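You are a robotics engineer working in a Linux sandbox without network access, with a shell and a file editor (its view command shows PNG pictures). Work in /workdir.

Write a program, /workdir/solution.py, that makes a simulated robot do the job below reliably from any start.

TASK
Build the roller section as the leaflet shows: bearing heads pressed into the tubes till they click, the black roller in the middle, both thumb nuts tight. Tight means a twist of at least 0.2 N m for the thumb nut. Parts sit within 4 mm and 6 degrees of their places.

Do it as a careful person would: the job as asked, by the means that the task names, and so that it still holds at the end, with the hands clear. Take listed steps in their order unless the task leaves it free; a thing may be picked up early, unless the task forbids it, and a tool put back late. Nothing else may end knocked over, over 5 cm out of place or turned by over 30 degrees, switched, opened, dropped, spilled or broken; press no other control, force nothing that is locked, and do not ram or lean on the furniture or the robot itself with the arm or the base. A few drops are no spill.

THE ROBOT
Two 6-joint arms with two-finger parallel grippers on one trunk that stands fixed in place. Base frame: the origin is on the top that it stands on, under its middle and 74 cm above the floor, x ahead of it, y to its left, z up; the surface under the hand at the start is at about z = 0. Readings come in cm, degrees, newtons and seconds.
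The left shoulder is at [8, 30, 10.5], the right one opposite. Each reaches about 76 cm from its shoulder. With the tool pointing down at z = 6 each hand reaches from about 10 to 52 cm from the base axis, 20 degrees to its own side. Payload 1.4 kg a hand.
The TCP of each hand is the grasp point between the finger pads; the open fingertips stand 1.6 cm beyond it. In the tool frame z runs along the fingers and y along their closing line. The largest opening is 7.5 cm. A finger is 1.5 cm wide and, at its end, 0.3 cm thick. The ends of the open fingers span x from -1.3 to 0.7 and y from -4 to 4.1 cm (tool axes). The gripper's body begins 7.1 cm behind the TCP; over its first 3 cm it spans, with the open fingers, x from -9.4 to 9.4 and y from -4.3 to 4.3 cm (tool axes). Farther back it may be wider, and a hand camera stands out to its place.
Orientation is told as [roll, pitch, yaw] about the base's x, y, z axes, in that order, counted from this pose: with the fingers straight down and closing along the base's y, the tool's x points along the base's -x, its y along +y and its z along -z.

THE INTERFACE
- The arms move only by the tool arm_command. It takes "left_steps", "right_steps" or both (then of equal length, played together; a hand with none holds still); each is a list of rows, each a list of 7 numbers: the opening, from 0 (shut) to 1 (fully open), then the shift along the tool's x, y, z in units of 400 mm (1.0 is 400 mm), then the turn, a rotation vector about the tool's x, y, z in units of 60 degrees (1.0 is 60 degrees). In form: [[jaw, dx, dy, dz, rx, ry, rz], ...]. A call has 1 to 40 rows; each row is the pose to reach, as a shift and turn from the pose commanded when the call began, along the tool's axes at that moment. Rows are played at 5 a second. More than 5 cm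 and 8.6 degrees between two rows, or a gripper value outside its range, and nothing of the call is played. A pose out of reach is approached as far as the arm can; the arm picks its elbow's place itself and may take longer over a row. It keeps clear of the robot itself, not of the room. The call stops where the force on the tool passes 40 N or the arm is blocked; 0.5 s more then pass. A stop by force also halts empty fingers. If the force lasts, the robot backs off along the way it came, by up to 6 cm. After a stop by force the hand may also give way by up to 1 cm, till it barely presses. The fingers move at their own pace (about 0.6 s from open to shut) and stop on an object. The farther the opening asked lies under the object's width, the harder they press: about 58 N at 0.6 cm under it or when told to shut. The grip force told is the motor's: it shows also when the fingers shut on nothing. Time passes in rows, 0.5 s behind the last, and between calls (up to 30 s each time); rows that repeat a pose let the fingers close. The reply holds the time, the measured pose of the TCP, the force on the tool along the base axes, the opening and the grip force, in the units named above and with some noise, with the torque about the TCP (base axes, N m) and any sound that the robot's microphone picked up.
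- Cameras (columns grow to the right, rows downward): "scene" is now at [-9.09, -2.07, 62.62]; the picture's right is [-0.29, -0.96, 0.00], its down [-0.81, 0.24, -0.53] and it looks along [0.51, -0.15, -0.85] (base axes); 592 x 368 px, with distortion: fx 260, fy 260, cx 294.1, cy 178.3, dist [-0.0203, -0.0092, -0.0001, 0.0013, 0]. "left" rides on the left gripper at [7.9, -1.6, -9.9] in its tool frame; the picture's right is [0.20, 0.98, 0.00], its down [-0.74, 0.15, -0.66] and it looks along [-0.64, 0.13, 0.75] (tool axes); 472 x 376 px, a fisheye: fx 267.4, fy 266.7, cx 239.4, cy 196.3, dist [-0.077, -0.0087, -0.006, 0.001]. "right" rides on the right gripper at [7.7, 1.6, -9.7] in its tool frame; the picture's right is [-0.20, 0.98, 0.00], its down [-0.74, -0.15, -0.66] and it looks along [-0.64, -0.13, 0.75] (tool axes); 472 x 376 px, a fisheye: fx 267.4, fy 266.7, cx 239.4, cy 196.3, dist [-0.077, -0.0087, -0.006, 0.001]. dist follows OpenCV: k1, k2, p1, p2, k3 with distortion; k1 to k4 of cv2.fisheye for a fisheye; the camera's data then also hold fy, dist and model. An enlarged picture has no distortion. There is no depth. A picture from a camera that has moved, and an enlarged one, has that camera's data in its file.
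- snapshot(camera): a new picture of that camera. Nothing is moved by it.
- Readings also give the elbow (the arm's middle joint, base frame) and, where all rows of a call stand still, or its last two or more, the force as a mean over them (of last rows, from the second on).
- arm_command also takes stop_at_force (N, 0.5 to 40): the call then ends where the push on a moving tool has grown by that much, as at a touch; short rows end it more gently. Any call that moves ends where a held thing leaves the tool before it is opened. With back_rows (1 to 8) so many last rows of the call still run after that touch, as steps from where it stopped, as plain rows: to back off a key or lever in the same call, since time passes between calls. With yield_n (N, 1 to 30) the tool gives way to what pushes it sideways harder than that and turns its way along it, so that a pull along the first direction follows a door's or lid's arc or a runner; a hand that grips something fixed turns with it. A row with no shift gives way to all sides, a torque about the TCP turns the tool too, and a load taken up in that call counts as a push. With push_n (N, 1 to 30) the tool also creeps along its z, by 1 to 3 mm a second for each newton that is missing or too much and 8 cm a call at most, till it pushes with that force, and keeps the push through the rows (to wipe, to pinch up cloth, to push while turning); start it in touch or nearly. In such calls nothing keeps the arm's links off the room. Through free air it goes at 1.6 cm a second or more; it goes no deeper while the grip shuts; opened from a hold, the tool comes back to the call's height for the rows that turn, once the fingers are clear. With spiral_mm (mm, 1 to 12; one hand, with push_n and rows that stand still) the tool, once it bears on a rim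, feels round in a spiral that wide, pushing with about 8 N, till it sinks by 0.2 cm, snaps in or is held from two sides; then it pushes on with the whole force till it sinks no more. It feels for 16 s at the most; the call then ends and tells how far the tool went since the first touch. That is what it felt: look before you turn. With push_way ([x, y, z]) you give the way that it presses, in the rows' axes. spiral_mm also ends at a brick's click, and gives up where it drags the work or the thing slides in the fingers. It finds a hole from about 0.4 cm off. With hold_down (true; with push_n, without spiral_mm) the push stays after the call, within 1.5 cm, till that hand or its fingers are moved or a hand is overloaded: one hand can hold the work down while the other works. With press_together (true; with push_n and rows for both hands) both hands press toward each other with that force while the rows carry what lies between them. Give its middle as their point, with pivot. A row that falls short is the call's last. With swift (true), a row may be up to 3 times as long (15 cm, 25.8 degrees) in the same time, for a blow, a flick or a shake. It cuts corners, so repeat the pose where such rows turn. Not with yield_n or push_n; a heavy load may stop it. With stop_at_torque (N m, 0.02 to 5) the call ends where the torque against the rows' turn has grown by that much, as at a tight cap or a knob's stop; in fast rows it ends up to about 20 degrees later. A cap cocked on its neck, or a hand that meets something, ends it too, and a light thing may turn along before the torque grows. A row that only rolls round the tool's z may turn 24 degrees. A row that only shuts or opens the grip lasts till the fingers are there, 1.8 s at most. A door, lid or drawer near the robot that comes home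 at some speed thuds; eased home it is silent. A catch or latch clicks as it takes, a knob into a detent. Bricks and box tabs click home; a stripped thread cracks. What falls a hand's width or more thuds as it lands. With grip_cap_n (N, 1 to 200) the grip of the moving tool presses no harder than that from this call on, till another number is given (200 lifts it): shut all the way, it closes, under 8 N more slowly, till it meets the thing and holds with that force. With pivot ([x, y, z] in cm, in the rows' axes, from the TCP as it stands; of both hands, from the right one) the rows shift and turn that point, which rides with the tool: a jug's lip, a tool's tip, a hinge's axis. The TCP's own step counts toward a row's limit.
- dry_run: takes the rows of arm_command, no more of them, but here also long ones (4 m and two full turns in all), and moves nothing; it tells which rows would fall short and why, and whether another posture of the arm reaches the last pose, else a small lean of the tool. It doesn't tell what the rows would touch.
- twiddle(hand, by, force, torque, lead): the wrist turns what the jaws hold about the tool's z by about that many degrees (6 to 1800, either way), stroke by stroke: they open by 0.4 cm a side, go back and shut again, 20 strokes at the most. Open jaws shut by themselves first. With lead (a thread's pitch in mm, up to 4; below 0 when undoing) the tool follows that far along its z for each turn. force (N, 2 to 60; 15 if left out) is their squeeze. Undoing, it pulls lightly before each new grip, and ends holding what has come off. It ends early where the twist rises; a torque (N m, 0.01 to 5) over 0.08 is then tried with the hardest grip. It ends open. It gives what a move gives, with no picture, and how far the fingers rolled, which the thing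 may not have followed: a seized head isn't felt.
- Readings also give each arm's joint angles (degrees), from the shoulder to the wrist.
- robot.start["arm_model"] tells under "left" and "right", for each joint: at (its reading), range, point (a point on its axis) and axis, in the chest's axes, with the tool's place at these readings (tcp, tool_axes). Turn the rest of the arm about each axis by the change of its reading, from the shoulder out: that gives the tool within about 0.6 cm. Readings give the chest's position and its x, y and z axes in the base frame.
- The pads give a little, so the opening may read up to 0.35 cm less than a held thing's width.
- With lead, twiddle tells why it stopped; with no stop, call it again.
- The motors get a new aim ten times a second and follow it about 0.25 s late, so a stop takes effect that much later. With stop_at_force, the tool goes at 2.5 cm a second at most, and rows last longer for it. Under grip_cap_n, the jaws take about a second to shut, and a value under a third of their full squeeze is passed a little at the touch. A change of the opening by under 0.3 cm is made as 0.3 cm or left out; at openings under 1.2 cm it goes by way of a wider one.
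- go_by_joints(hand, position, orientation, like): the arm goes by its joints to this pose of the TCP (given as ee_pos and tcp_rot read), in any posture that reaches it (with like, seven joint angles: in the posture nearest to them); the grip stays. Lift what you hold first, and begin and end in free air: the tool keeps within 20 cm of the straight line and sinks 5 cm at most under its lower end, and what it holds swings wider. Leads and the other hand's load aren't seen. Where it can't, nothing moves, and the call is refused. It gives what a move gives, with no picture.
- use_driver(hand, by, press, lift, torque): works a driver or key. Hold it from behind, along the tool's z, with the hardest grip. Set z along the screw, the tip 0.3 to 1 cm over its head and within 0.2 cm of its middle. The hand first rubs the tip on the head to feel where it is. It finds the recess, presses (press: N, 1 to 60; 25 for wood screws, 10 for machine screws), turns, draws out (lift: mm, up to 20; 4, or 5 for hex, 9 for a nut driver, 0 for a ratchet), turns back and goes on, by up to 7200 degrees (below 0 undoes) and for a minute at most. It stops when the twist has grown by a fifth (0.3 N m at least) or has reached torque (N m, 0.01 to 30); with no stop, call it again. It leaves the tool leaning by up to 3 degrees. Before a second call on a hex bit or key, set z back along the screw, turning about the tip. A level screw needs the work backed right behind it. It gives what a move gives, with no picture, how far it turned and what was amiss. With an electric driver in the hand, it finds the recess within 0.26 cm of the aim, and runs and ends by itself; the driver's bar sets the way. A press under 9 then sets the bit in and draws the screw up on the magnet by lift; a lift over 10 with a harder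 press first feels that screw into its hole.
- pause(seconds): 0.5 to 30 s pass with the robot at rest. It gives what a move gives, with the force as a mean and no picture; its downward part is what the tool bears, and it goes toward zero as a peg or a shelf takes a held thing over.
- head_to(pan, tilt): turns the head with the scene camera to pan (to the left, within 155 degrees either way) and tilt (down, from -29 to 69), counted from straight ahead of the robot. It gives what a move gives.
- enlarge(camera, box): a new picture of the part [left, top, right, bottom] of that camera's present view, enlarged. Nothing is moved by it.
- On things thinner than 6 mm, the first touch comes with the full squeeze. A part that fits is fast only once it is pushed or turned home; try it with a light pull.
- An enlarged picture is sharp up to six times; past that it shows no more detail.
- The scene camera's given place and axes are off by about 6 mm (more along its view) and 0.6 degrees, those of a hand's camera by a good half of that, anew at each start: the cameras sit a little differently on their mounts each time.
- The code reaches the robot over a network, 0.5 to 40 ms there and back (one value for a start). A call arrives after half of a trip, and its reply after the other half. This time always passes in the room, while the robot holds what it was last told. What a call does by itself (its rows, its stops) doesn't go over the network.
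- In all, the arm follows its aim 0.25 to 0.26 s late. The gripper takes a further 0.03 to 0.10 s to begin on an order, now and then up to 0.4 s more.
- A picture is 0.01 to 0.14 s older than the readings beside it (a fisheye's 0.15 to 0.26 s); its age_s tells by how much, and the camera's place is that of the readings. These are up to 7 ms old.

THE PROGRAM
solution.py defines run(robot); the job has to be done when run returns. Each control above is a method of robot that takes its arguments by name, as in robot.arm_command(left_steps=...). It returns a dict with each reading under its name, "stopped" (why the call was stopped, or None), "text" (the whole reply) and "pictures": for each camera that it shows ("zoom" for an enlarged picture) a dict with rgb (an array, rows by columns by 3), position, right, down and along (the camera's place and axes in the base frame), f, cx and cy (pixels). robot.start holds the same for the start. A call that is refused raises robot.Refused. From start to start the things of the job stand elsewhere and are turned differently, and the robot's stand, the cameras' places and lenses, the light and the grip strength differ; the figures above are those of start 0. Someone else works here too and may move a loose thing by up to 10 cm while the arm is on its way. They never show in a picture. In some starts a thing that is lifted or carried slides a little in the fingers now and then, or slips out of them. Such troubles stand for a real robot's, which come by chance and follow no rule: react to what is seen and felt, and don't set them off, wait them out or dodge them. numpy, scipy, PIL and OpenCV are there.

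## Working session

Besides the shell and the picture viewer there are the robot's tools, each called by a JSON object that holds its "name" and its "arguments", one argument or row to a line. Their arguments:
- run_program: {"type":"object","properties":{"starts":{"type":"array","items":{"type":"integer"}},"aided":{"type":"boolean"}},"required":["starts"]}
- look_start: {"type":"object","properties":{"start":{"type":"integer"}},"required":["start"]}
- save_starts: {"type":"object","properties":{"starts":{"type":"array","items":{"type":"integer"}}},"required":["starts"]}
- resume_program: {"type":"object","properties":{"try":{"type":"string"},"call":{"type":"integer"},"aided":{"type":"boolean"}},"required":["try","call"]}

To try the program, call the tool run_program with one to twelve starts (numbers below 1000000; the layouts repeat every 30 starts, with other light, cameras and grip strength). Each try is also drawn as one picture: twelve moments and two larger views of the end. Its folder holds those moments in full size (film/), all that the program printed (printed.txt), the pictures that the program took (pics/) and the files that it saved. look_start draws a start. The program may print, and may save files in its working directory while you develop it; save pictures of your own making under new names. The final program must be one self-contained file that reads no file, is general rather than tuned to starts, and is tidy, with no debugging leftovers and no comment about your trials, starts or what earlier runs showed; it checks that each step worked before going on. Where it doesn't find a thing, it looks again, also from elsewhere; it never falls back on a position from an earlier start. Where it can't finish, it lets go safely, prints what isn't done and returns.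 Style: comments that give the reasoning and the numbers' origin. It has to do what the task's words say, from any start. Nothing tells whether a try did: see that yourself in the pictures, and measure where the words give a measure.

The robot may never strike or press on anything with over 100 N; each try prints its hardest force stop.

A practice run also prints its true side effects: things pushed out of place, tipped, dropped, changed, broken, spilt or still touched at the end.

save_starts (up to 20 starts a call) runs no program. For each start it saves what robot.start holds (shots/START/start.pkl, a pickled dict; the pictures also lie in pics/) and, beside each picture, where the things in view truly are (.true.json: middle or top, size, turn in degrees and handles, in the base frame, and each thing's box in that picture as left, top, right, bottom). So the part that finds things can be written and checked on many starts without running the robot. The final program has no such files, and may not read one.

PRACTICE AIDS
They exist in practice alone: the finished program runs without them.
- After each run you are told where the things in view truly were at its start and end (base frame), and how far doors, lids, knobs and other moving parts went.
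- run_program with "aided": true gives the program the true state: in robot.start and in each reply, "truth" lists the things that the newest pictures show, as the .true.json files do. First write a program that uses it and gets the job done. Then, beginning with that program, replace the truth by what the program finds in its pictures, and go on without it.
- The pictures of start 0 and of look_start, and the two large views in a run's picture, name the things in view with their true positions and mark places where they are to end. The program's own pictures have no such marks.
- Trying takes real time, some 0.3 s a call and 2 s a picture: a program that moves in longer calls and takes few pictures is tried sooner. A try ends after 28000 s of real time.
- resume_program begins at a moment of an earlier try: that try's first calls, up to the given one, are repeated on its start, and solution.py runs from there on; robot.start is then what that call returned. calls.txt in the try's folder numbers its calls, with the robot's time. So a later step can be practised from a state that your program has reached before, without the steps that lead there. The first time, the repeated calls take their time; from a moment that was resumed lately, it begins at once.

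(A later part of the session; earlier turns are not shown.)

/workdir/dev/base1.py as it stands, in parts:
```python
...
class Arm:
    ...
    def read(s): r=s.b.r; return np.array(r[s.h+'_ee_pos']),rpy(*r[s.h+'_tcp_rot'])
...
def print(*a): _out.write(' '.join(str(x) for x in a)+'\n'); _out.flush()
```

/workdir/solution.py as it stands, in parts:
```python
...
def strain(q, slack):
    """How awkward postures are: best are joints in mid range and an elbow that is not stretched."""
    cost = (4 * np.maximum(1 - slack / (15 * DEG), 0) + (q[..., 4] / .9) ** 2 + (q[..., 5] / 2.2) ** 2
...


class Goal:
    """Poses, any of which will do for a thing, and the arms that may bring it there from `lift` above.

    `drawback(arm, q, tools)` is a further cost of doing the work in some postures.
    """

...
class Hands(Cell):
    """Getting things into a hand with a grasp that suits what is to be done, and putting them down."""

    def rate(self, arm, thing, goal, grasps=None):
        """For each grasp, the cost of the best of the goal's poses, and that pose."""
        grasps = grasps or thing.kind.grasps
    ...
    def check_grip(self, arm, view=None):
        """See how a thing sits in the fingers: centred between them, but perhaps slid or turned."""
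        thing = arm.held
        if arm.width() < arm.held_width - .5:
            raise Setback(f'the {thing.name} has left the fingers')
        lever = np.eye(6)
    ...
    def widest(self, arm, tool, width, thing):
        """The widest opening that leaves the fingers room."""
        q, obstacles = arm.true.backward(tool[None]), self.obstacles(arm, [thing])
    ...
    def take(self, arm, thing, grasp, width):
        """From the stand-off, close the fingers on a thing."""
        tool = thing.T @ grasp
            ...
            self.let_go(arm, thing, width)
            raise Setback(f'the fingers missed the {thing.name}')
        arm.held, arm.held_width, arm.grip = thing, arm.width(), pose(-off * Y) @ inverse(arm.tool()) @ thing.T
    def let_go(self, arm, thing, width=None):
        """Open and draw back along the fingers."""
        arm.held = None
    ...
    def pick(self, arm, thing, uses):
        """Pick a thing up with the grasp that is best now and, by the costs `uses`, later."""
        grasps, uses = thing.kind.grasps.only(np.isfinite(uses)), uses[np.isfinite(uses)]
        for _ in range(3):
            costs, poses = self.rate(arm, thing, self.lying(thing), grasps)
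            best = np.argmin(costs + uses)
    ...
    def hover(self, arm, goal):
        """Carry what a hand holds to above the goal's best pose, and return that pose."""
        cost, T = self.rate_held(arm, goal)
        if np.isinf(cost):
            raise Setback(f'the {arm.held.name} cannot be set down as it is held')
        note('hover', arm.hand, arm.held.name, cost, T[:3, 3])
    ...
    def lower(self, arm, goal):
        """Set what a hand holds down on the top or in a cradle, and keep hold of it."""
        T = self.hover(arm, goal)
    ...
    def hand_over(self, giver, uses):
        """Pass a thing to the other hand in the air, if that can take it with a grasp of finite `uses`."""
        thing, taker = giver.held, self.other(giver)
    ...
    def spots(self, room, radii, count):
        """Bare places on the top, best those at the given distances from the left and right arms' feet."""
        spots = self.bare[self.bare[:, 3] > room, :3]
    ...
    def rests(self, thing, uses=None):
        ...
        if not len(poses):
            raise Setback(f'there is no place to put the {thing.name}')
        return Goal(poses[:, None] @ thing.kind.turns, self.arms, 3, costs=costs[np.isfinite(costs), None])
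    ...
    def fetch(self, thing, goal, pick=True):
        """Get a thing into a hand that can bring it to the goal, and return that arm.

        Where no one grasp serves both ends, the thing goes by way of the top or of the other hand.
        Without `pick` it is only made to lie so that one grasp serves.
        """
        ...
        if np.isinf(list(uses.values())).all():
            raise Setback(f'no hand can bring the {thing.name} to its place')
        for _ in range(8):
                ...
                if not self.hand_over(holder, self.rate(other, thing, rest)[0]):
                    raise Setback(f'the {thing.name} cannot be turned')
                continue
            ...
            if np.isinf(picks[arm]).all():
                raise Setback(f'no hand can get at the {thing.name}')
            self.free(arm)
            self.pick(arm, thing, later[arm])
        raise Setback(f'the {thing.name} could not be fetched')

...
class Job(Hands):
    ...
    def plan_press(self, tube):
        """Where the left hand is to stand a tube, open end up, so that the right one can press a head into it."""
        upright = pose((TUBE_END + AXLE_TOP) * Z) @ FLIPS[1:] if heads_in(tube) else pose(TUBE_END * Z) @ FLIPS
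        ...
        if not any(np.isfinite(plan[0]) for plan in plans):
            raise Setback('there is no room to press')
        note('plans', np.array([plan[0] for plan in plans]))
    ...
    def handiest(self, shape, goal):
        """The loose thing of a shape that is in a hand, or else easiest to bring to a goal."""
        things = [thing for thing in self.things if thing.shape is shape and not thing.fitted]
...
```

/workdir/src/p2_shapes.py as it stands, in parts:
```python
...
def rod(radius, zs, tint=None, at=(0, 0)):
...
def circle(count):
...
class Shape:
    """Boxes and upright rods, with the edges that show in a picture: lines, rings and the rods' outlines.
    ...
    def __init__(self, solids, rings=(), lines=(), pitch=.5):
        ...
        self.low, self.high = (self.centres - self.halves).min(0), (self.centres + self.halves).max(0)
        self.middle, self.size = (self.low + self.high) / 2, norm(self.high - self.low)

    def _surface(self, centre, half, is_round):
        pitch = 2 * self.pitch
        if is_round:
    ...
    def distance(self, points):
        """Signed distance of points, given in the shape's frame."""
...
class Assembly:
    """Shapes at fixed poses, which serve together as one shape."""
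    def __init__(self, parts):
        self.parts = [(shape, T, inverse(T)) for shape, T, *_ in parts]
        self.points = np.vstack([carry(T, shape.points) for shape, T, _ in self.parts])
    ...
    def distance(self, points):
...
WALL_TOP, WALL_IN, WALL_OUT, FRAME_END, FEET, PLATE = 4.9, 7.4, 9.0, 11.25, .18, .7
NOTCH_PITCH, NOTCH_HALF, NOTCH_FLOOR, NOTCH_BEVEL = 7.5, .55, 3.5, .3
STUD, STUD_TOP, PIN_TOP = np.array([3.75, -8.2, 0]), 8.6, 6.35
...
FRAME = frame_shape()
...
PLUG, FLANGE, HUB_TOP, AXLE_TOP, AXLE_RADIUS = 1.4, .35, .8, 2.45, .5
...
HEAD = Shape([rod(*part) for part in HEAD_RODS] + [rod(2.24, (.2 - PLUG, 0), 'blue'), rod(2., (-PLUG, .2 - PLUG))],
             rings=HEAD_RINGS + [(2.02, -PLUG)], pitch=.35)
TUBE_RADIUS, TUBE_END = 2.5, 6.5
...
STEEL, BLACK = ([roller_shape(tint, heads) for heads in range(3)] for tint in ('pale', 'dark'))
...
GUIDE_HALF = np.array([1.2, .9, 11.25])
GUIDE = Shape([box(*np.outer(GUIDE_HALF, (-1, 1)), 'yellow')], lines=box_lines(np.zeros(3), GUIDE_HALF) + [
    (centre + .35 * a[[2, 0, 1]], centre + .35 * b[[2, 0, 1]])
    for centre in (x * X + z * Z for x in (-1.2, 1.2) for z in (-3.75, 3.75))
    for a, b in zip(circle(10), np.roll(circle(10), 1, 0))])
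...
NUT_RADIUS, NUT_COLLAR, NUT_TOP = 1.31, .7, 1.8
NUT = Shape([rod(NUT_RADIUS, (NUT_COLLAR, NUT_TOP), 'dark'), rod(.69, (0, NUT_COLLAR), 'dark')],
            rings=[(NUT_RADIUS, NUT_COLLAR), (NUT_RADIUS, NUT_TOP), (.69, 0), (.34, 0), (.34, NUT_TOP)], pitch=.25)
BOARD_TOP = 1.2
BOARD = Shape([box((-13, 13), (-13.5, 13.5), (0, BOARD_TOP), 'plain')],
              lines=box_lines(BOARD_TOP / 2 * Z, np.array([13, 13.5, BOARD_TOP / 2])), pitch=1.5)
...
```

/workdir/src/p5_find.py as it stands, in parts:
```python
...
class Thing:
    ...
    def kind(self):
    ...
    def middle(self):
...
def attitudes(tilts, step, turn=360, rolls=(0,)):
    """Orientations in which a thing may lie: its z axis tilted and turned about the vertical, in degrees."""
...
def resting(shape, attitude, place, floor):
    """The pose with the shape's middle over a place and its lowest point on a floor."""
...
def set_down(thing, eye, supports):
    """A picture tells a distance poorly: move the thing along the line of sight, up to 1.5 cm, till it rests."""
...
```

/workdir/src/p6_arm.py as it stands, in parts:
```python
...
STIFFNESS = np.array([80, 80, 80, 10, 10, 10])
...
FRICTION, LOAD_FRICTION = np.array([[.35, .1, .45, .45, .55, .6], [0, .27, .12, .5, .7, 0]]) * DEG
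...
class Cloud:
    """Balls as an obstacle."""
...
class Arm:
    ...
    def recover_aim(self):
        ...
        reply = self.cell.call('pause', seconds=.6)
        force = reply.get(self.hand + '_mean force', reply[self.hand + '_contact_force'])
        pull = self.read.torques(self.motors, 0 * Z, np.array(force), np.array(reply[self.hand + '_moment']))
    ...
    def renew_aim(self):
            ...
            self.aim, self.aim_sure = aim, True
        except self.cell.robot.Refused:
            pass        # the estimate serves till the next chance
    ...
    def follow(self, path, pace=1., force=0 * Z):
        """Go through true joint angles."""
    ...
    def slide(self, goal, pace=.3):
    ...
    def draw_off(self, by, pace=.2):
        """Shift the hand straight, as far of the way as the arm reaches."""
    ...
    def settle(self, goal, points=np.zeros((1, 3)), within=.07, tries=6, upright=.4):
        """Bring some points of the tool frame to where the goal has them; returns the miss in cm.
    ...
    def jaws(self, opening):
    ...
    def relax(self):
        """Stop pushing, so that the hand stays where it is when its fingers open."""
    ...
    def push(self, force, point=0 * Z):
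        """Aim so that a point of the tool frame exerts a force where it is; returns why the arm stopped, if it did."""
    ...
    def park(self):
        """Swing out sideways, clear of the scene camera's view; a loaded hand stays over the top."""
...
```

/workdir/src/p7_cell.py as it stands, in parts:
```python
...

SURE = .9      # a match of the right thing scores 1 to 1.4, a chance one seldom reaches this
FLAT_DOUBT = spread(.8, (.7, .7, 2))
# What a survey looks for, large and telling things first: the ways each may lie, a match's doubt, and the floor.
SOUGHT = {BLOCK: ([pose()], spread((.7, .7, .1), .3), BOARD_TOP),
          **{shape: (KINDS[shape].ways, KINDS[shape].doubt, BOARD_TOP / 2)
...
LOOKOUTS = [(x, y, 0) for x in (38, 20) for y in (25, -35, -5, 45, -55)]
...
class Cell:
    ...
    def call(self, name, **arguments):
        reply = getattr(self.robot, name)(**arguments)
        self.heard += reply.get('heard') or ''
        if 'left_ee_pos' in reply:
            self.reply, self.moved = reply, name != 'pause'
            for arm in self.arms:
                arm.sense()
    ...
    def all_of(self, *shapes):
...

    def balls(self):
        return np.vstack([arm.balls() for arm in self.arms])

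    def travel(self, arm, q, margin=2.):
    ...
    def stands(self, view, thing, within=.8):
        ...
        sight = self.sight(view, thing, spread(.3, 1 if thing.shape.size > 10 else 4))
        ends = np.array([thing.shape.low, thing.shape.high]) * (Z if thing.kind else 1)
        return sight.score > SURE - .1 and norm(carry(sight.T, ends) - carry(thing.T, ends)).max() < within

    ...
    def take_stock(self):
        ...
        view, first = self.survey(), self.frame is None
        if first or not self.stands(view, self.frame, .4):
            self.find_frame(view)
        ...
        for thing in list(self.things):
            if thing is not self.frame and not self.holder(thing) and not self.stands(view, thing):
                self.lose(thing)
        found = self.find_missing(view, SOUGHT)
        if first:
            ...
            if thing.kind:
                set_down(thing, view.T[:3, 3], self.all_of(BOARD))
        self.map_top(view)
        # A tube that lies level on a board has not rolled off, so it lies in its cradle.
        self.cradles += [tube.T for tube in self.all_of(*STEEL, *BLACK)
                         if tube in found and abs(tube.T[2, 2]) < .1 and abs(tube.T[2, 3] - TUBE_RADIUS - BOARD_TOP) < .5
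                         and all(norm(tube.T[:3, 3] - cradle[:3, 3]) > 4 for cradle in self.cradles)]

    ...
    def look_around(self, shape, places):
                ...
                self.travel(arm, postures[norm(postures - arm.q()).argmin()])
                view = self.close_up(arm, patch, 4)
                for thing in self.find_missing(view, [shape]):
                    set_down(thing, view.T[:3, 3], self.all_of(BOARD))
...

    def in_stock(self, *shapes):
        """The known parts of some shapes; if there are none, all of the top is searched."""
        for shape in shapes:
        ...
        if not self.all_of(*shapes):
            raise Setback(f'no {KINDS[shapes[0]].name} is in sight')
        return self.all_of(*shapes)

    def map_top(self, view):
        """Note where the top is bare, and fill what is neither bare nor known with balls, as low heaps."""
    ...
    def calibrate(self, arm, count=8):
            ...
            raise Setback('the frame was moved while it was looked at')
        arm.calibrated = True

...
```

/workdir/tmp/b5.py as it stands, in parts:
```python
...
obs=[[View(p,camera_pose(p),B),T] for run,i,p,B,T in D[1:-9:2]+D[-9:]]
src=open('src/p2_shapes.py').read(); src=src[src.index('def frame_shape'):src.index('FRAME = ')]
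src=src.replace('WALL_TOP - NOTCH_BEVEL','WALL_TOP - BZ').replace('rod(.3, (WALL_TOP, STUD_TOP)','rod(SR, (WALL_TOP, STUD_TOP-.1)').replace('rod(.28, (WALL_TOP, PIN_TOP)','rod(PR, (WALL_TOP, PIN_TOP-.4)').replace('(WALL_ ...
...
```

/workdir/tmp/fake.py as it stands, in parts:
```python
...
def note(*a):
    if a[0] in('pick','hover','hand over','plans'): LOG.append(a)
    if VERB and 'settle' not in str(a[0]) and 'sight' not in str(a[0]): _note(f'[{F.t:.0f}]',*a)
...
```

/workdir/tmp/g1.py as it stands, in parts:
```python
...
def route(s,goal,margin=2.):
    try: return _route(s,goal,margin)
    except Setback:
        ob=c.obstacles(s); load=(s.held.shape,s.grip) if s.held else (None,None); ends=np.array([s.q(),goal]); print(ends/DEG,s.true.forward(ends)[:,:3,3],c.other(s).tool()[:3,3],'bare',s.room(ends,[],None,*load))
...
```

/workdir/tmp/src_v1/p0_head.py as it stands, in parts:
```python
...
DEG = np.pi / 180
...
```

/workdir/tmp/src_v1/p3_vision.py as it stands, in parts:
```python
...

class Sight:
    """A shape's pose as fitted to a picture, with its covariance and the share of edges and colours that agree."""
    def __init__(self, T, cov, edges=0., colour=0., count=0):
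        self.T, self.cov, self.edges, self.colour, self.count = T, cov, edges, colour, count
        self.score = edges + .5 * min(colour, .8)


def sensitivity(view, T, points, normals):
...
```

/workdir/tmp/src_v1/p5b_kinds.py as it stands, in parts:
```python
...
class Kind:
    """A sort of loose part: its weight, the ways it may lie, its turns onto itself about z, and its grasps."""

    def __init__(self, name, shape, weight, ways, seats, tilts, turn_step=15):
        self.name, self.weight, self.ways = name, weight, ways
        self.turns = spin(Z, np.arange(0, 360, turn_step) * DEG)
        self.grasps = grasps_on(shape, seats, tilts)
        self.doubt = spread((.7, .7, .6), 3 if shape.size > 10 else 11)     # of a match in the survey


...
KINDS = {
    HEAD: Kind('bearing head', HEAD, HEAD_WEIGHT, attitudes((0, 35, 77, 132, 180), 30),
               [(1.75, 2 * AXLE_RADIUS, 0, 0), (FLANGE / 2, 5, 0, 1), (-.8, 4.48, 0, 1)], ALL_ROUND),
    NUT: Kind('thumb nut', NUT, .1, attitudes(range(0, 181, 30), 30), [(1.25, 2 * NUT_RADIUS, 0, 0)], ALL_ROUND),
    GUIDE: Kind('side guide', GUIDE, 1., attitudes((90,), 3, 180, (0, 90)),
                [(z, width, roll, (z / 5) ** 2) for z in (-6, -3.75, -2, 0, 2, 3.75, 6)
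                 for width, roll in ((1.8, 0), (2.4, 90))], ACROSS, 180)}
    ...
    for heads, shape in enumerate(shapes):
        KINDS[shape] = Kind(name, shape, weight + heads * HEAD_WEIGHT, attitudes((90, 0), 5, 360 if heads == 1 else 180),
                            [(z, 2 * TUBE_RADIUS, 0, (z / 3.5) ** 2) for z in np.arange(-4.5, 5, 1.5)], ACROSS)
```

```bash
cd /workdir; cat > src/p8_hands.py <<'EOF'
# ---------------------------------------------------------------- picking and placing

STAND_OFF = 5       # a hand stops this far before a grasp, looks, and then comes straight
LEEWAY = 1.2        # the fingers open at least this much wider than a thing
PAD_GIVE = .15      # the opening reads about this much less than a held thing's width
LIFT = STUD_TOP - WALL_TOP + .5     # frees a part even from a stud


def backed(tool, by):
    return tool @ pose(-by * Z)


def strain(q, slack):
    """How awkward postures are: best are joints in mid range and an elbow that is not stretched."""
    cost = (4 * np.maximum(1 - slack / (15 * DEG), 0) + (q[..., 4] / .9) ** 2 + (q[..., 5] / 2.2) ** 2
            + np.maximum(-q[..., 2] / .3 - 1.5, 0))
    return np.where(slack > 4 * DEG, cost, np.inf)


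class Goal:
    """Poses, any of which will do for a thing, and the arms that may bring it there from `lift` above.

    `drawback(arm, q, tools)` is a further cost of doing the work in some postures.
    """

    def __init__(self, poses, arms, lift, drawback=None, in_the_way=(), costs=0):
        self.poses, self.arms, self.lift = poses.reshape(-1, 4, 4), arms, lift
        self.drawback, self.in_the_way = drawback, list(in_the_way)
        self.costs = np.broadcast_to(costs, poses.shape[:-2]).ravel()


class Hands(Cell):
    """Getting things into a hand with a grasp that suits what is to be done, and putting them down."""

    def rate(self, arm, thing, goal, grasps=None):
        """For each grasp, the cost of the best of the goal's poses, and that pose."""
        grasps = grasps or thing.kind.grasps
        tools = goal.poses[:, None] @ grasps.poses
        q = arm.true.backward(tools)
        costs = np.full(q.shape[:2], np.inf)
        rows, columns = np.nonzero(arm.true.slack(q) > 4 * DEG)
        if len(rows):
            tools, q = tools[rows, columns], q[rows, columns]
            back, above = (arm.true.backward(T) for T in (backed(tools, STAND_OFF), shifted(tools, goal.lift * Z)))
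            cost = strain(q, np.min([arm.true.slack(each) for each in (q, back, above)], 0)) + goal.costs[rows]
            cost += goal.drawback(arm, q, tools) if goal.drawback else 0
            best = np.argsort(cost)[:min(2500, np.isfinite(cost).sum())]
            obstacles = self.surroundings(arm.held, thing) + goal.in_the_way
            for width in set(grasps.widths):
                some, room = best[grasps.widths[columns[best]] == width], 1.2
                for postures, wider, near in ((q, LEEWAY, obstacles), (back, LEEWAY, obstacles), (q, 0, goal.in_the_way)):
                    room = np.minimum(room, arm.room(postures[some], near, width + wider, far=1.2))
                    some, room = some[room > .1], room[room > .1]
                costs[rows[some], columns[some]] = cost[some] + 3 * (1.2 - room) ** 2
        return costs.min(0) + grasps.costs, goal.poses[costs.argmin(0)]

    def rate_held(self, arm, goal):
        grasp = Grasps([inverse(arm.grip)], [arm.held_width + PAD_GIVE], [0])
        costs, poses = self.rate(arm, arm.held, goal, grasp)
        return costs[0], poses[0]

    def lying(self, thing, T=None):
        return Goal((thing.T if T is None else T) @ thing.kind.turns, self.arms, 3)

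    def move(self, arm, tool):
        self.travel(arm, arm.true.backward(tool))

    # Looking closely.

    def locate(self, view, thing, cov):
        """Correct a thing's pose by a hand's view, if that shows it; a round thing keeps its turn about its axis."""
        sight = self.sight(view, thing, cov)
        twins = [other for other in self.all_of(thing.shape) if other is not thing]
        if not sight.clear or any(norm(twin.T[:3, 3] - sight.T[:3, 3]) < 1.5 for twin in twins):
            return False
        thing.T = sight.T if thing.shape is GUIDE else nearest_turn(sight.T, thing.T)
        holder = self.holder(thing)
        if holder:
            holder.grip = inverse(holder.tool()) @ thing.T
        return True

    def check_grip(self, arm, view=None):
        """See how a thing sits in the fingers: centred between them, but perhaps slid or turned."""
        thing = arm.held
        if arm.has_lost():
            raise Setback(f'the {thing.name} has left the fingers')
        lever = np.eye(6)
        lever[:3, 3:] = np.cross(np.eye(3), arm.tool()[:3, 3] - thing.T[:3, 3])     # it turns about the pads
        self.locate(view or self.close_up(arm, thing.skin()), thing,
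                    lever @ spread((.5, .15, .5), (2, 8, 2), arm.tool()) @ lever.T)

    def find_again(self, thing):
        """Look from above for a thing that is not where it was; someone may have moved it by 10 cm."""
        self.lose(thing)
        found = self.look_around(thing.shape, [thing.middle()])
        if not found:
            self.decoys.append(thing)
            raise Setback(f'the {thing.name} is not where it was seen')
        self.things[self.things.index(found)], thing.T = thing, found.T

    def in_stock(self, *shapes):
        """The known parts of some shapes; if there are none, all of the top is searched."""
        for shape in shapes:
            if not self.all_of(*shapes) and shape in self.missing:
                for arm in self.arms:
                    self.free(arm)
                self.take_stock()
                if not self.all_of(shape) and not self.look_around(shape, LOOKOUTS):
                    self.decoys = []        # one of them may have been the real thing after all
                    self.find_missing(self.survey(), [shape], SURE - .2)
        if not self.all_of(*shapes):
            raise Setback(f'no {KINDS[shapes[0]].name} is in sight')
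        return self.all_of(*shapes)

    # Single moves.

    def widest(self, arm, tool, width, thing):
        """The widest opening that leaves the fingers room."""
        q, obstacles = arm.true.backward(tool[None]), self.obstacles(arm, thing)
        openings = np.minimum(width + np.array([2.4, 1.8, LEEWAY]), OPEN)
        return openings[np.argmax([arm.room(q, obstacles, opening, far=.6)[0] for opening in openings])]

    def take(self, arm, thing, grasp, width):
        """From the stand-off, close the fingers on a thing."""
        tool = thing.T @ grasp
        arm.opening = self.widest(arm, tool, width, thing)
        arm.slide(backed(tool, 2.5))
        arm.slide(tool, .15)
        arm.settle(tool, within=.15, tries=3, upright=1)
        off = (inverse(arm.tool()) @ tool)[1, 3]
        arm.jaws(0)
        note('  took', thing.name, arm.width(), width, gap(arm.tool(), tool)[:3])
        if abs(arm.width() + PAD_GIVE - width) > .4:
            self.let_go(arm, thing, width)
            raise Setback(f'the fingers missed the {thing.name}')
        arm.held, arm.held_width, arm.grip = thing, arm.width(), pose(-off * Y) @ inverse(arm.tool()) @ thing.T

    def let_go(self, arm, thing, width=None):
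        """Open and draw back along the fingers."""
        arm.held = None
        arm.relax()
        arm.jaws(self.widest(arm, arm.tool(), width or arm.held_width + PAD_GIVE, thing))
        arm.draw_off(-STAND_OFF * arm.tool()[:3, 2])

    def pick(self, arm, thing, uses):
        """Pick a thing up with the grasp that is best now and, by the costs `uses`, later.

        If it lies too far from where it was thought to be, the hand stays empty and its pose is corrected.
        """
        costs, poses = self.rate(arm, thing, self.lying(thing))
        best = np.argmin(costs + uses)
        grasp = thing.kind.grasps.only([best])
        thing.T = planned = poses[best]
        note('pick', arm.hand, thing.name, thing.middle(), costs[best], uses[best], grasp.poses[0][:3, 3], grasp.poses[0][:3, 2])
        arm.opening = min(grasp.widths[0] + 3.5, OPEN)
        self.move(arm, backed(planned @ grasp.poses[0], STAND_OFF))
        large = thing.shape.size > 10       # a survey tells the turn of a large thing well, but not where it ends
        if not self.locate(self.close_up(arm, thing.skin()), thing,
                           spread((.7, .7, 1.3), 4, thing.T) if large else spread(.7, 10)):
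            return self.find_again(thing)
        moved = norm(thing.skin() - carry(planned, thing.shape.skin)).max()
        if moved < .5 or moved < 2 and self.rate(arm, thing, Goal(thing.T, [arm], 3), grasp)[0][0] < costs[best] + 2.5:
            self.take(arm, thing, grasp.poses[0], grasp.widths[0])
            arm.draw_off(LIFT * Z, .15)
            self.check_grip(arm)

    def hover(self, arm, goal):
        """Carry what a hand holds to above the goal's best pose, and return that pose."""
        cost, T = self.rate_held(arm, goal)
        if np.isinf(cost):
            raise Setback(f'the {arm.held.name} cannot be set down as it is held')
        note('hover', arm.hand, arm.held.name, cost, T[:3, 3], T[:3, 2], (T @ inverse(arm.grip))[:3, 2])
        self.move(arm, shifted(T, goal.lift * Z) @ inverse(arm.grip))
        return T

    def lower(self, arm, goal):
        """Set what a hand holds down on the top or in a cradle, and keep hold of it."""
        T = self.hover(arm, goal)
        self.check_grip(arm)
        ends = carry(arm.grip, arm.held.shape.ends)
        arm.slide(shifted(T, 1.2 * Z) @ inverse(arm.grip), .15)
        arm.settle(shifted(T, .8 * Z) @ inverse(arm.grip), ends, within=.2, tries=3)
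        arm.slide(shifted(T, -.25 * Z) @ inverse(arm.grip), .1)       # the top's height is known to about that

    def put_down(self, arm, goal):
        self.lower(arm, goal)
        self.let_go(arm, arm.held)

    def plan_meeting(self, giver, taker, uses):
        """The giver's posture, and the taker's grasp and width, for passing a thing over; None if there is none."""
        thing = giver.held
        grasps, turns = thing.kind.grasps, thing.kind.turns
        choices = RANDOM.permutation(np.argwhere(np.tile(np.isfinite(uses), (len(turns), 1))))[:900]
        holds, widths = turns[choices[:, 0]] @ grasps.poses[choices[:, 1]], grasps.widths[choices[:, 1]]
        fist, room = Cloud(giver.true.hand_balls(giver.width() + LEEWAY / 2)), np.ones(len(holds))
        for i, (hold, width) in enumerate(zip(holds, widths)):
            balls = taker.true.hand_balls(width + LEEWAY / 2)
            room[i] = min((fist.distance(carry(giver.grip @ hold, balls[:, :3])) - balls[:, 3]).min(), 1)
        costs = uses[choices[:, 1]] + 4 * (1 - room) ** 2
        keep = np.flatnonzero(room > .25)[np.argsort(costs[room > .25])][:200]
        # The hands meet between the arms, high enough to be clear of all that stands on the top.
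        first = RANDOM.uniform(*(giver.true.limits + (15 * DEG, -15 * DEG)).T, (150000, 6))
        tools = giver.true.forward(first)
        near = (np.abs(tools[:, :3, 3] - (27, 0, 19)) < (10, 10, 4)).all(1) & (tools[:, 2, 2] < .2)
        first, tools = first[near][:500], tools[near][:500]
        second = taker.true.backward(tools[:, None] @ giver.grip @ holds[keep])
        total = strain(first, giver.true.slack(first))[:, None] + strain(second, taker.true.slack(second)) + costs[keep]
        obstacles = self.surroundings(thing)
        for i, j in zip(*np.unravel_index(np.argsort(total, None)[:min(150, np.isfinite(total).sum())], total.shape)):
            mine, theirs = (np.array([q, arm.true.backward(backed(arm.true.forward(q), STAND_OFF))])
                            for arm, q in ((giver, first[i]), (taker, second[i, j])))
            links = Cloud(giver.true.balls(first[i], 0)[2 * len(FINGER):] + (0, 0, 0, 1))
            if (min(giver.true.slack(mine).min(), taker.true.slack(theirs).min()) > 8 * DEG
                    and giver.room(mine, obstacles, None, thing.shape, giver.grip).min() > 2
                    and taker.room(theirs, obstacles + [links], widths[keep[j]]).min() > 1):
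                note('hand over', giver.hand, thing.name, total[i, j], room[keep[j]], first[i] / DEG, second[i, j] / DEG, holds[keep[j]][:3, 3], holds[keep[j]][:3, 2])
                return first[i], holds[keep[j]], widths[keep[j]]
        return None

    def hand_over(self, giver, uses):
        """Pass a thing to the other hand in the air, if that can take it with a grasp of finite `uses`."""
        thing, taker = giver.held, self.other(giver)
        meeting = self.plan_meeting(giver, taker, uses)
        if meeting is None:
            return False
        q, hold, width = meeting
        self.travel(giver, q)
        self.check_grip(giver)
        giver.busy, taker.opening = True, min(width + 3.5, OPEN)
        self.move(taker, backed(thing.T @ hold, STAND_OFF))
        self.locate(self.close_up(taker, thing.skin()), thing, spread(.4, 2))
        self.take(taker, thing, hold, width)
        giver.busy, giver.held = False, None
        taker.push(0 * Z)       # it takes up the weight
        self.let_go(giver, thing)
        self.check_grip(taker)
        return True

    # Choosing the moves.

    def spots(self, room, radii, count):
        """Bare places on the top, best those at the given distances from the left and right arms' feet."""
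        spots = self.bare[self.bare[:, 3] > room, :3]
        for thing in self.things + self.fixtures:
            if not self.holder(thing):
                spots = spots[thing.distance(spots + Z) > room]
        costs = sum((norm(spots - arm.true.foot[:3, 3]) - radius) ** 2 for arm, radius in zip(self.arms, radii))
        chosen = []
        for spot in spots[np.argsort(costs)]:
            if len(chosen) < count and all(norm(spot - other) > 3.5 for other in chosen):
                chosen.append(spot)
        return chosen

    def rests(self, thing, uses=None):
        """Where to put a thing down so that it can be picked up for a use, given by its costs by arm and grasp.

        A rest that does not lead to the use at once counts 25; of these, the most upright is a step toward it.
        """
        others = self.surroundings(thing)

        def vacant(T):
            skin = carry(T, thing.shape.skin)
            return all(other.distance(skin).min() > (-.4 if other in self.all_of(BOARD) else .8) for other in others)

        places = [(resting(thing.shape, way, spot, 0), cost) for spot in self.spots(3.5, (33, 33), 4)
                  for ways, cost in thing.kind.rests for way in ways]
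        places = [(T, cost) for T, cost in places if vacant(T)]
        if thing.shape in STEEL + BLACK:
            for cradle in self.cradles:
                for flip in FLIPS:
                    places += [(T, 0) for T in cradle @ flip @ pose(np.outer((0, -1.5, 1.5), Z)) if vacant(T)][:1]
        if not places:
            raise Setback(f'there is no place to put the {thing.name}')
        costs = [cost + min([25] + [(self.rate(arm, thing, self.lying(thing, T))[0] + use).min()
                                    for arm, use in (uses or {}).items()]) for T, cost in places]
        return Goal(np.array([T for T, _ in places])[:, None] @ thing.kind.turns, self.arms, 3, costs=np.c_[costs])

    def free(self, arm):
        if arm.held:
            self.put_down(arm, self.rests(arm.held))

    def regrasp(self, holder, uses):
        """Bring a held thing nearer to a use, by way of the other hand or of the top."""
        thing, other = holder.held, self.other(holder)
        rest = self.rests(thing, uses)
        cost = self.rate_held(holder, rest)[0]
        if other in uses and not other.held and cost > uses[other].min() + 12 and self.hand_over(holder, uses[other]):
            return
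        if np.isfinite(cost):
            return self.put_down(holder, rest)
        self.free(other)
        if not self.hand_over(holder, self.rate(other, thing, rest)[0]):
            raise Setback(f'the {thing.name} cannot be turned')

    def fetch(self, thing, goal, pick=True):
        """Get a thing into a hand that can bring it to the goal, and return that arm.

        Without `pick` it is only made to lie so that one grasp serves both ends.
        """
        costs = {arm: self.rate(arm, thing, goal)[0] for arm in goal.arms}
        least = np.min(list(costs.values()))
        if np.isinf(least):
            raise Setback(f'no hand can bring the {thing.name} to its place')
        for limit in least + np.arange(3, 9, .5):       # the longer it takes, the poorer a grasp will do
            uses = {arm: np.where(cost < limit, cost, np.inf) for arm, cost in costs.items()}
            holder = self.holder(thing)
            if holder:
                if holder in uses and self.rate_held(holder, goal)[0] < limit + 1:
                    return holder
                self.regrasp(holder, uses)
                continue
            picks = {arm: self.rate(arm, thing, self.lying(thing))[0] for arm in self.arms}
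            if np.isinf(list(picks.values())).all():
                raise Setback(f'no hand can get at the {thing.name}')
            if all(np.isinf(picks[arm] + use).all() for arm, use in uses.items()):
                rest = self.rests(thing, uses)
                uses = {arm: np.minimum(self.rate(arm, thing, rest)[0], 40) for arm in self.arms}
            elif not pick:
                return None
            arm = min(uses, key=lambda arm: (picks[arm] + uses[arm]).min())
            if arm.held:
                self.free(arm)
            else:
                self.pick(arm, thing, uses[arm])
        raise Setback(f'the {thing.name} could not be fetched')

    def handiest(self, shape, goal):
        """The loose thing of a shape that is in a hand, or else easiest to bring to a goal."""
        things = self.in_stock(shape)
        uses = {arm: np.minimum(self.rate(arm, things[0], goal)[0], 30) for arm in goal.arms}
        return min(things, key=lambda thing: -1 if self.holder(thing) else min(
            (self.rate(arm, thing, self.lying(thing))[0] + use).min() for arm, use in uses.items()))

    def withdraw(self):
        """After a setback, take the hands out of whatever they are in, the upper one first."""
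        for arm in sorted(self.arms, key=lambda arm: -arm.tool()[2, 3]):
            arm.busy = False
            if arm.held and arm.has_lost():
                self.lose(arm.held)
                arm.held = None
            arm.relax()
            if arm.held:
                arm.draw_off(LIFT * Z)
            elif arm.room(arm.q()[None], self.obstacles(arm))[0] < 2:
                arm.jaws(max(arm.opening, arm.width() + LEEWAY * (arm.opening == 0)))
                arm.draw_off(-STAND_OFF * arm.tool()[:3, 2])


EOF
cat > src/p9_job.py <<'EOF'
# ---------------------------------------------------------------- the job

ROLLER_HEIGHT = NOTCH_FLOOR + AXLE_RADIUS
GUIDE_TOP = WALL_TOP + 2 * GUIDE_HALF[0]
NUT_DROP = .6       # a nut slips this far over its stud's tip before the thread takes
# The leaflet's steps: each part with its seat in the frame. The roller farthest from the robot comes first.
STEPS = ([(name, shapes[2], pose((x * NOTCH_PITCH, 0, ROLLER_HEIGHT), 90 * DEG * X)) for name, shapes, x in (
             ('the first steel roller', STEEL, 1), ('the black roller', BLACK, 0), ('the second steel roller', STEEL, -1))]
         + [(f'the {name} guide', GUIDE, pose(side * STUD * Y + (GUIDE_TOP - GUIDE_HALF[0]) * Z, 90 * DEG * Y))
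            for name, side in (('first', 1), ('second', -1))]
         + [(f'the {name} thumb nut', NUT, pose(side * STUD + GUIDE_TOP * Z)) for name, side in (('first', 1), ('second', -1))])
PRESSING_HAND = Shape([rod(2.6, (0, 6)), rod(4, (6, 12)), rod(7, (12, 30))], pitch=9)    # room kept over a tube
STUD_ROOM = Shape([rod(.9, (WALL_TOP, STUD_TOP + .3), at=side * STUD[:2]) for side in (1, -1)], pitch=9)
# Where a part does not go in at once, places round the first aim are tried, as far apart as a bevel catches.
AROUND = pose(np.vstack([np.zeros((2, 3)), .2 * circle(4), .35 * circle(6)]))
TIGHT = .4          # N m; twice what is asked, since friction blurs the twist that is felt by about 0.1
STROKE_STEP, STROKE_OPENING = 4 * DEG, 4.6


def heads_in(tube):
    return (STEEL if tube.shape in STEEL else BLACK).index(tube.shape)


def off_upright(weight):
    return lambda arm, q, tools: weight * angle(tools[:, :3, 2], -Z)


class Job(Hands):

    def __init__(self, robot):
        super().__init__(robot)
        self.done = 0

    # Putting a part into its seat, which is a pose in the frame of another thing, the base.

    def see_seat(self, arm, base, seat, points):
        """Where a hand's camera has a seat. One picture shows it and the held part, so the arm's errors drop out."""
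        around = carry(base.T @ seat, points[:, None] + 2.6 * circle(8)).reshape(-1, 3)
        fixed = base is self.frame
        view = self.close_up(arm, np.vstack([arm.held.skin(), around]) if arm.held else around, 6 if fixed else .8)
        if arm.held:
            self.check_grip(arm, view)
        sight = self.sight(view, base, spread(.15, .3) if fixed else spread(.4, 1))
        if not sight.clear:
            raise Setback(f'the {base.name} is not where it should be')
        return (sight.T if fixed else nearest_turn(sight.T, base.T)) @ seat

    def line_up(self, arm, base, seat, points, height):
        """Bring some points of the held part to a height over their places; returns the seat's pose."""
        for _ in range(3):
            T = self.see_seat(arm, base, seat, points)
            T = T if arm.held.shape is GUIDE else nearest_turn(T, arm.held.T)
            tool = shifted(T, height * Z) @ inverse(arm.grip)
            far = norm(gap(tool, arm.tool())[:3]) > .6
            if far:
                arm.slide(shifted(tool, .2 * Z), .1)
            arm.settle(tool, carry(arm.grip, points))
            if not far:
                break
        return T

    def descents(self, arm, base, seats, points, above, below):
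        """Lower the held part toward one seat after the other, and tell each time how high its points stay."""
        for seat in seats:
            T = self.line_up(arm, base, seat, points, above)
            arm.slide(shifted(T, below * Z) @ inverse(arm.grip), .06)
            self.check_grip(arm)
            note('  descent', arm.held.name, (carry(arm.held.T, points) - carry(T, points)).ravel(), self.reply[arm.hand + '_contact_force'])
            yield (carry(arm.held.T, points) - carry(T, points))[:, 2].max()
            arm.slide(shifted(T, (above + .4) * Z) @ inverse(arm.grip), .1)

    def insert(self, arm, seats, points, above, below):
        """Lower the held part till it is down; on an edge it would stay more than 1 cm higher."""
        if not any(height < max(below, 0) + .6 for height in self.descents(arm, self.frame, seats, points, above, below)):
            raise Setback(f'the {arm.held.name} does not go into its place')

    # Bearing heads.

    def head_goal(self, mouth, in_the_way):
        def wrist_load(arm, q, tools):      # the wrist is soft: a push should pass close by its joints
            return norm(arm.true.torques(q, Z, 30 * Z)[:, 3:])

        return Goal(mouth @ KINDS[HEAD].turns, [self.right], PLUG + .9, wrist_load, in_the_way)

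    def plan_press(self, tube):
        """Where the left hand is to stand a tube, open end up, so that the right one can press a head into it."""
        upright = pose((TUBE_END + AXLE_TOP) * Z) @ FLIPS[1:] if heads_in(tube) else pose(TUBE_END * Z) @ FLIPS
        plans = []
        for spot in self.spots(4, (40, 32), 6):
            mouth = pose(spot + upright[0, :3, 3] + TUBE_END * Z)
            stand = Goal(shifted(upright, spot)[:, None] @ tube.kind.turns, [self.left], 2,
                         in_the_way=[Thing(PRESSING_HAND, mouth)])
            costs, poses = self.rate(self.left, tube, stand)
            best = costs.argmin()
            if np.isfinite(costs[best]):
                q = self.left.true.backward(poses[best] @ tube.kind.grasps.poses[best])
                press = self.head_goal(mouth, [Thing(tube.shape, poses[best]),
                                               Cloud(self.left.true.balls(q, 2 * TUBE_RADIUS) + (0, 0, 0, .5))])
                plans.append((costs[best] + self.rate(self.right, tube, press, KINDS[HEAD].grasps)[0].min(), stand, press))
        if not any(np.isfinite(plan[0]) for plan in plans):
            raise Setback('there is no room to press')
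        note('plans', np.array([plan[0] for plan in plans]))
        return min(plans, key=lambda plan: plan[0] + self.setbacks * RANDOM.random())[1:]

    def press_head(self, tube):
        left, right = self.arms
        self.in_stock(HEAD)
        stand, press = self.plan_press(tube)
        self.fetch(tube, stand, pick=False)
        head = self.handiest(HEAD, press)
        self.fetch(head, press)
        self.fetch(tube, stand)
        self.fetch(head, press)         # it was put aside if the tube needed both hands
        self.lower(left, stand)
        left.busy = True
        left.push(-3 * Z, left.grip[:3, 3])
        end = FLIPS[int(tube.T[2, 2] < 0)] @ pose(TUBE_END * Z)
        self.hover(right, self.head_goal(tube.T @ end, self.body(left)))
        # The plug's tapered end goes in freely; its last 0.4 cm need the push.
        if not any(height < .7 and self.click_home(right)
                   for height in self.descents(right, tube, end @ AROUND[:6], -PLUG * Z[None], PLUG + .3, .2)):
            raise Setback('the bearing head does not click home')
        self.things.remove(head)
        tube.T = tube.T @ end @ pose(-TUBE_END * Z)
        tube.shape = (STEEL if tube.shape in STEEL else BLACK)[heads_in(tube) + 1]
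        left.grip = inverse(left.tool()) @ tube.T
        self.let_go(right, tube)
        left.busy = False
        right.park()
        left.draw_off(2 * Z, .15)
        self.check_grip(left)
        checkpoint(self, 'pressed')

    def click_home(self, arm):
        """Push harder by steps till the click is heard, at about 22 N; the robot stops by itself at 40 N."""
        self.heard = ''
        for force in (10, 18, 24, 29, 33, 37):
            stop = arm.push(-force * Z, arm.grip[:3, 3])
            note('  push', force, arm.held.T[:3, 3], self.reply[arm.hand + '_contact_force'], self.heard)
            if 'snap' in self.heard or stop:
                break
        return 'snap' in self.heard

    # Each of the next three leaves a part in its seat, still held, and returns the arm.

    def lay_roller(self, shape, seat):
        roller = max(self.in_stock(*(STEEL if shape in STEEL else BLACK)[::-1]),
                     key=lambda tube: (heads_in(tube), -tube.T[0, 3]))
        while heads_in(roller) < 2:
            self.press_head(roller)
        goal = Goal((self.frame.T @ seat @ FLIPS)[:, None] @ roller.kind.turns, self.arms, 2.8, off_upright(2),
                    [Thing(STUD_ROOM, self.frame.T)])
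        arm = self.fetch(roller, goal)
        seat = inverse(self.frame.T) @ self.hover(arm, goal)
        # The hubs, of radius 1.2, have 0.2 cm of play between the walls; they stay over them while it is lined up.
        self.insert(arm, seat @ pose(np.outer((0, 0, .15, -.15, .3, -.3), Z)), np.outer((-WALL_IN, WALL_IN), Z),
                    WALL_TOP + 1.2 + .25 - ROLLER_HEIGHT, -.3)
        return arm

    def lay_guide(self, shape, seat):
        stud = STUD * np.sign(seat[1, 3] * STUD[1])

        def off_stud(arm, q, tools):        # held at the stud's hole, that hole is steered best
            return .3 * norm(tools[:, :2, 3] - carry(self.frame.T, stud[None])[0, :2])

        goal = Goal((self.frame.T @ seat @ FLIPS)[:, None] @ KINDS[shape].turns, self.arms, LIFT + .4, off_stud)
        arm = self.fetch(self.handiest(shape, goal), goal)
        seat = inverse(self.frame.T) @ self.hover(arm, goal)
        hole, pin = carry(inverse(seat), np.array([stud, stud * (-1, 1, 1)]) + WALL_TOP * Z)
        self.insert(arm, AROUND @ seat, np.array([hole, hole, hole, pin]), STUD_TOP - WALL_TOP + .3, PIN_TOP - WALL_TOP + .5)
        # On its stud it can only swing; a degree is 0.13 cm at the pin.
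        swings = pose(stud) @ spin(Z, np.array([0, 0, 1.5, -1.5, 3, -3]) * DEG) @ pose(-stud)
        self.insert(arm, swings @ seat, np.array([hole, pin]), PIN_TOP - WALL_TOP + .3, -.3)
        return arm

    def lay_nut(self, shape, seat):
        """Its small drop is felt, not seen: a first touch beside the hole tells how high the stud's tip is."""
        seat = shifted(seat, (STUD_TOP - NUT_DROP - GUIDE_TOP) * Z)
        goal = Goal(self.frame.T @ seat @ KINDS[shape].turns, self.arms, NUT_DROP + 1.2, off_upright(6))
        arm = self.fetch(self.handiest(shape, goal), goal)
        self.hover(arm, goal)
        # A touch toward one of the fingers cannot turn the nut between them.
        beside = pose(.55 * unit((inverse(self.frame.T) @ arm.tool())[:3, 1] * (X + Y)))
        face, heights = arm.grip[None, :3, 3], []
        for _ in self.descents(arm, self.frame, [beside, *AROUND, beside] @ seat, np.zeros((1, 3)), NUT_DROP + .3, -.4):
            heights.append(carry(arm.tool(), face)[0, 2])
            note('  touch', heights[-1])
            if heights[-1] < max(heights) - .6 * NUT_DROP:
                return arm
        raise Setback('the thumb nut does not go over its stud')

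    # Tightening.

    def plan_strokes(self, nut, T, arms):
        """The arm and the tool poses of the longest clockwise stroke about a nut's seat.

        The fingers stand beside the wrist's axis, so all joints take part. Far out, the hand has to lean.
        """
        plans = []
        for arm in arms:
            for lean in range(-30, 31, 5):
                # The fingertips stay 0.9 cm over the guide and reach the knurl all along the nut's way.
                hold = pose(1.25 * Z, (180 - lean) * DEG * Y) @ pose(-1.25 * Z)
                tools = T @ spin(-Z, np.arange(0, 4 * np.pi, STROKE_STEP)) @ hold
                q = arm.true.backward(tools)
                good = np.minimum(arm.true.slack(q), arm.true.slack(arm.true.backward(backed(tools, 3)))) > 4 * DEG
                good[1:] &= np.abs(np.diff(q, axis=0)).max(1) < 2 * STROKE_STEP
                good[good] = arm.room(q[good], self.surroundings(nut), STROKE_OPENING) > .3
                run = max(np.split(np.arange(len(good)), np.flatnonzero(~good)), key=len)[1:]
                plans.append((len(run) * STROKE_STEP - 3 * abs(lean) * DEG if len(run) > 8 else -np.inf, arm, tools[run]))
        merit, arm, tools = max(plans, key=lambda plan: plan[0])
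        if np.isinf(merit):
            raise Setback('no hand can turn the thumb nut')
        note('strokes', arm.hand, len(tools) * STROKE_STEP / DEG, angle(tools[0, :3, 2], -Z) / DEG, T[:3, 3])
        return arm, tools

    def stroke(self, arm, path, drags):
        """Turn the held nut along a path till it is tight; `drags` gathers the twists felt while it runs free.

        The twist is the wrist's spring times its lag. On the guide it grows by only 0.013 N m a degree, so
        steps of 32 degrees, and of 8 once it grows, do not overshoot much.
        """
        at, twist = 0, TIGHT / 2
        while at < len(path) - 1 and twist < TIGHT:
            to = at + (2 if twist > TIGHT / 4 else 8)
            arm.follow(path[at:to + 1], force=-1.5 * Z)     # a light push lets the thread take
            felt = STIFFNESS[5] * (arm.aim[5] - arm.motors[5])
            at, twist = to, felt - np.median(drags)
            note('   twist', at, felt, twist, (arm.tool()[:3, 3] - arm.true.forward(path[min(at, len(path) - 1)])[:3, 3]))
            if twist < TIGHT / 4:
                drags.append(felt)
        return min(at, len(path) - 1), twist >= TIGHT

    def tighten(self, nut, seat):
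        """Screw a nut down, stroke by stroke, till two grips in a row find it tight."""
        arm, tools = self.plan_strokes(nut, self.frame.T @ seat, self.arms)
        self.free(arm)
        arm.opening = STROKE_OPENING
        self.move(arm, backed(tools[len(tools) // 2], 3))
        T = self.see_seat(arm, self.frame, seat, np.zeros((1, 3)))
        tools = self.plan_strokes(nut, T, [arm])[1]
        self.move(arm, backed(tools[0], 3))
        arm.slide(backed(tools[0], .3), .15)
        # The way back is a little higher, since a fast hand sags.
        path, way_back = arm.true.backward(tools), arm.true.backward(backed(tools, .3))
        drags, turned, tight = [STIFFNESS[5] * FRICTION[5] + .05] * 3, 0, 0
        while tight < 2:
            if turned > 2 * np.pi * 13:     # it needs 7 turns at most, at a pitch of 0.1 cm
                raise Setback('the thumb nut does not get tight')
            arm.settle(tools[0], within=.15, tries=2, upright=1)
            arm.jaws(0)
            if abs(arm.width() + PAD_GIVE - 2 * NUT_RADIUS) > .4:
                raise Setback('the fingers missed the thumb nut')
            at, stopped = self.stroke(arm, path, drags)
            turned, tight = turned + at * STROKE_STEP, tight + 1 if stopped else 0
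            note('  stroke', turned / DEG, tight, np.median(drags), true_error(nut, self.frame.T @ seat), true_error(self.frame))
            arm.relax()
            arm.jaws(STROKE_OPENING)
            arm.follow(np.vstack([arm.q(), way_back[at::-1]]), 1.6)
        arm.draw_off(-STAND_OFF * arm.tool()[:3, 2])
        nut.T = T
        if self.locate(self.close_up(arm, nut.skin(), 3), nut, spread(.3, 2)) and nut.T[2, 3] > T[2, 3] + .45:
            raise Setback('the thumb nut has jammed above the guide')

    # The whole.

    def seated(self, shape, seat):
        """The part that sits in a seat, if any; one that rests on an edge is 1.4 cm too high or more."""
        ends = carry(self.frame.T @ seat, shape.ends)
        return next((part for part in self.all_of(shape) if not self.holder(part)
                     and cdist(ends, carry(part.T, shape.ends)).min(1).max() < 1.2), None)

    def next_step(self):
        _, shape, seat = STEPS[self.done]
        part = self.seated(shape, seat)
        if not part:
            arm = {GUIDE: self.lay_guide, NUT: self.lay_nut}.get(shape, self.lay_roller)(shape, seat)
            part = arm.held
            self.let_go(arm, part)
            if not (self.locate(self.close_up(arm, part.skin(), 2), part, spread(.3, 2)) and self.seated(shape, seat)):
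                raise Setback(f'the {part.name} has not stayed in its place')
        if shape is NUT:
            checkpoint(self, 'nut on')
            self.tighten(part, seat)
        self.done += 1
        self.things.remove(part)
        self.frame.shape = Assembly([(FRAME, pose())] + [step[1:] for step in STEPS[:self.done]])
        checkpoint(self, f'done {self.done}')

    def build(self):
        """Each step, and each new try at one, begins with a fresh look at everything."""
        while self.done < len(STEPS) and self.setbacks < 8:
            try:
                if self.setbacks:
                    self.withdraw()
                self.take_stock()
                for arm in self.arms:
                    if not arm.calibrated:
                        self.calibrate(arm)
                        checkpoint(self, 'calibrated')
                self.next_step()
                self.setbacks = 0
            except Setback as setback:
                print(f'{STEPS[self.done][0]}: {setback}')
                note('SETBACK', setback)
                self.setbacks += 1

    def wind_up(self):
        """Put down what is held, and take the hands away."""
        for attempt in range(4):
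            try:
                if attempt or self.setbacks:
                    self.withdraw()
                for arm in self.arms:
                    if arm.held and attempt > 1:        # no good place is in reach: set it down where it is
                        arm.draw_off(-(arm.held.skin()[:, 2].min() - BOARD_TOP / 2) * Z)
                        self.let_go(arm, arm.held)
                    self.free(arm)
                return self.survey()
            except Setback as setback:
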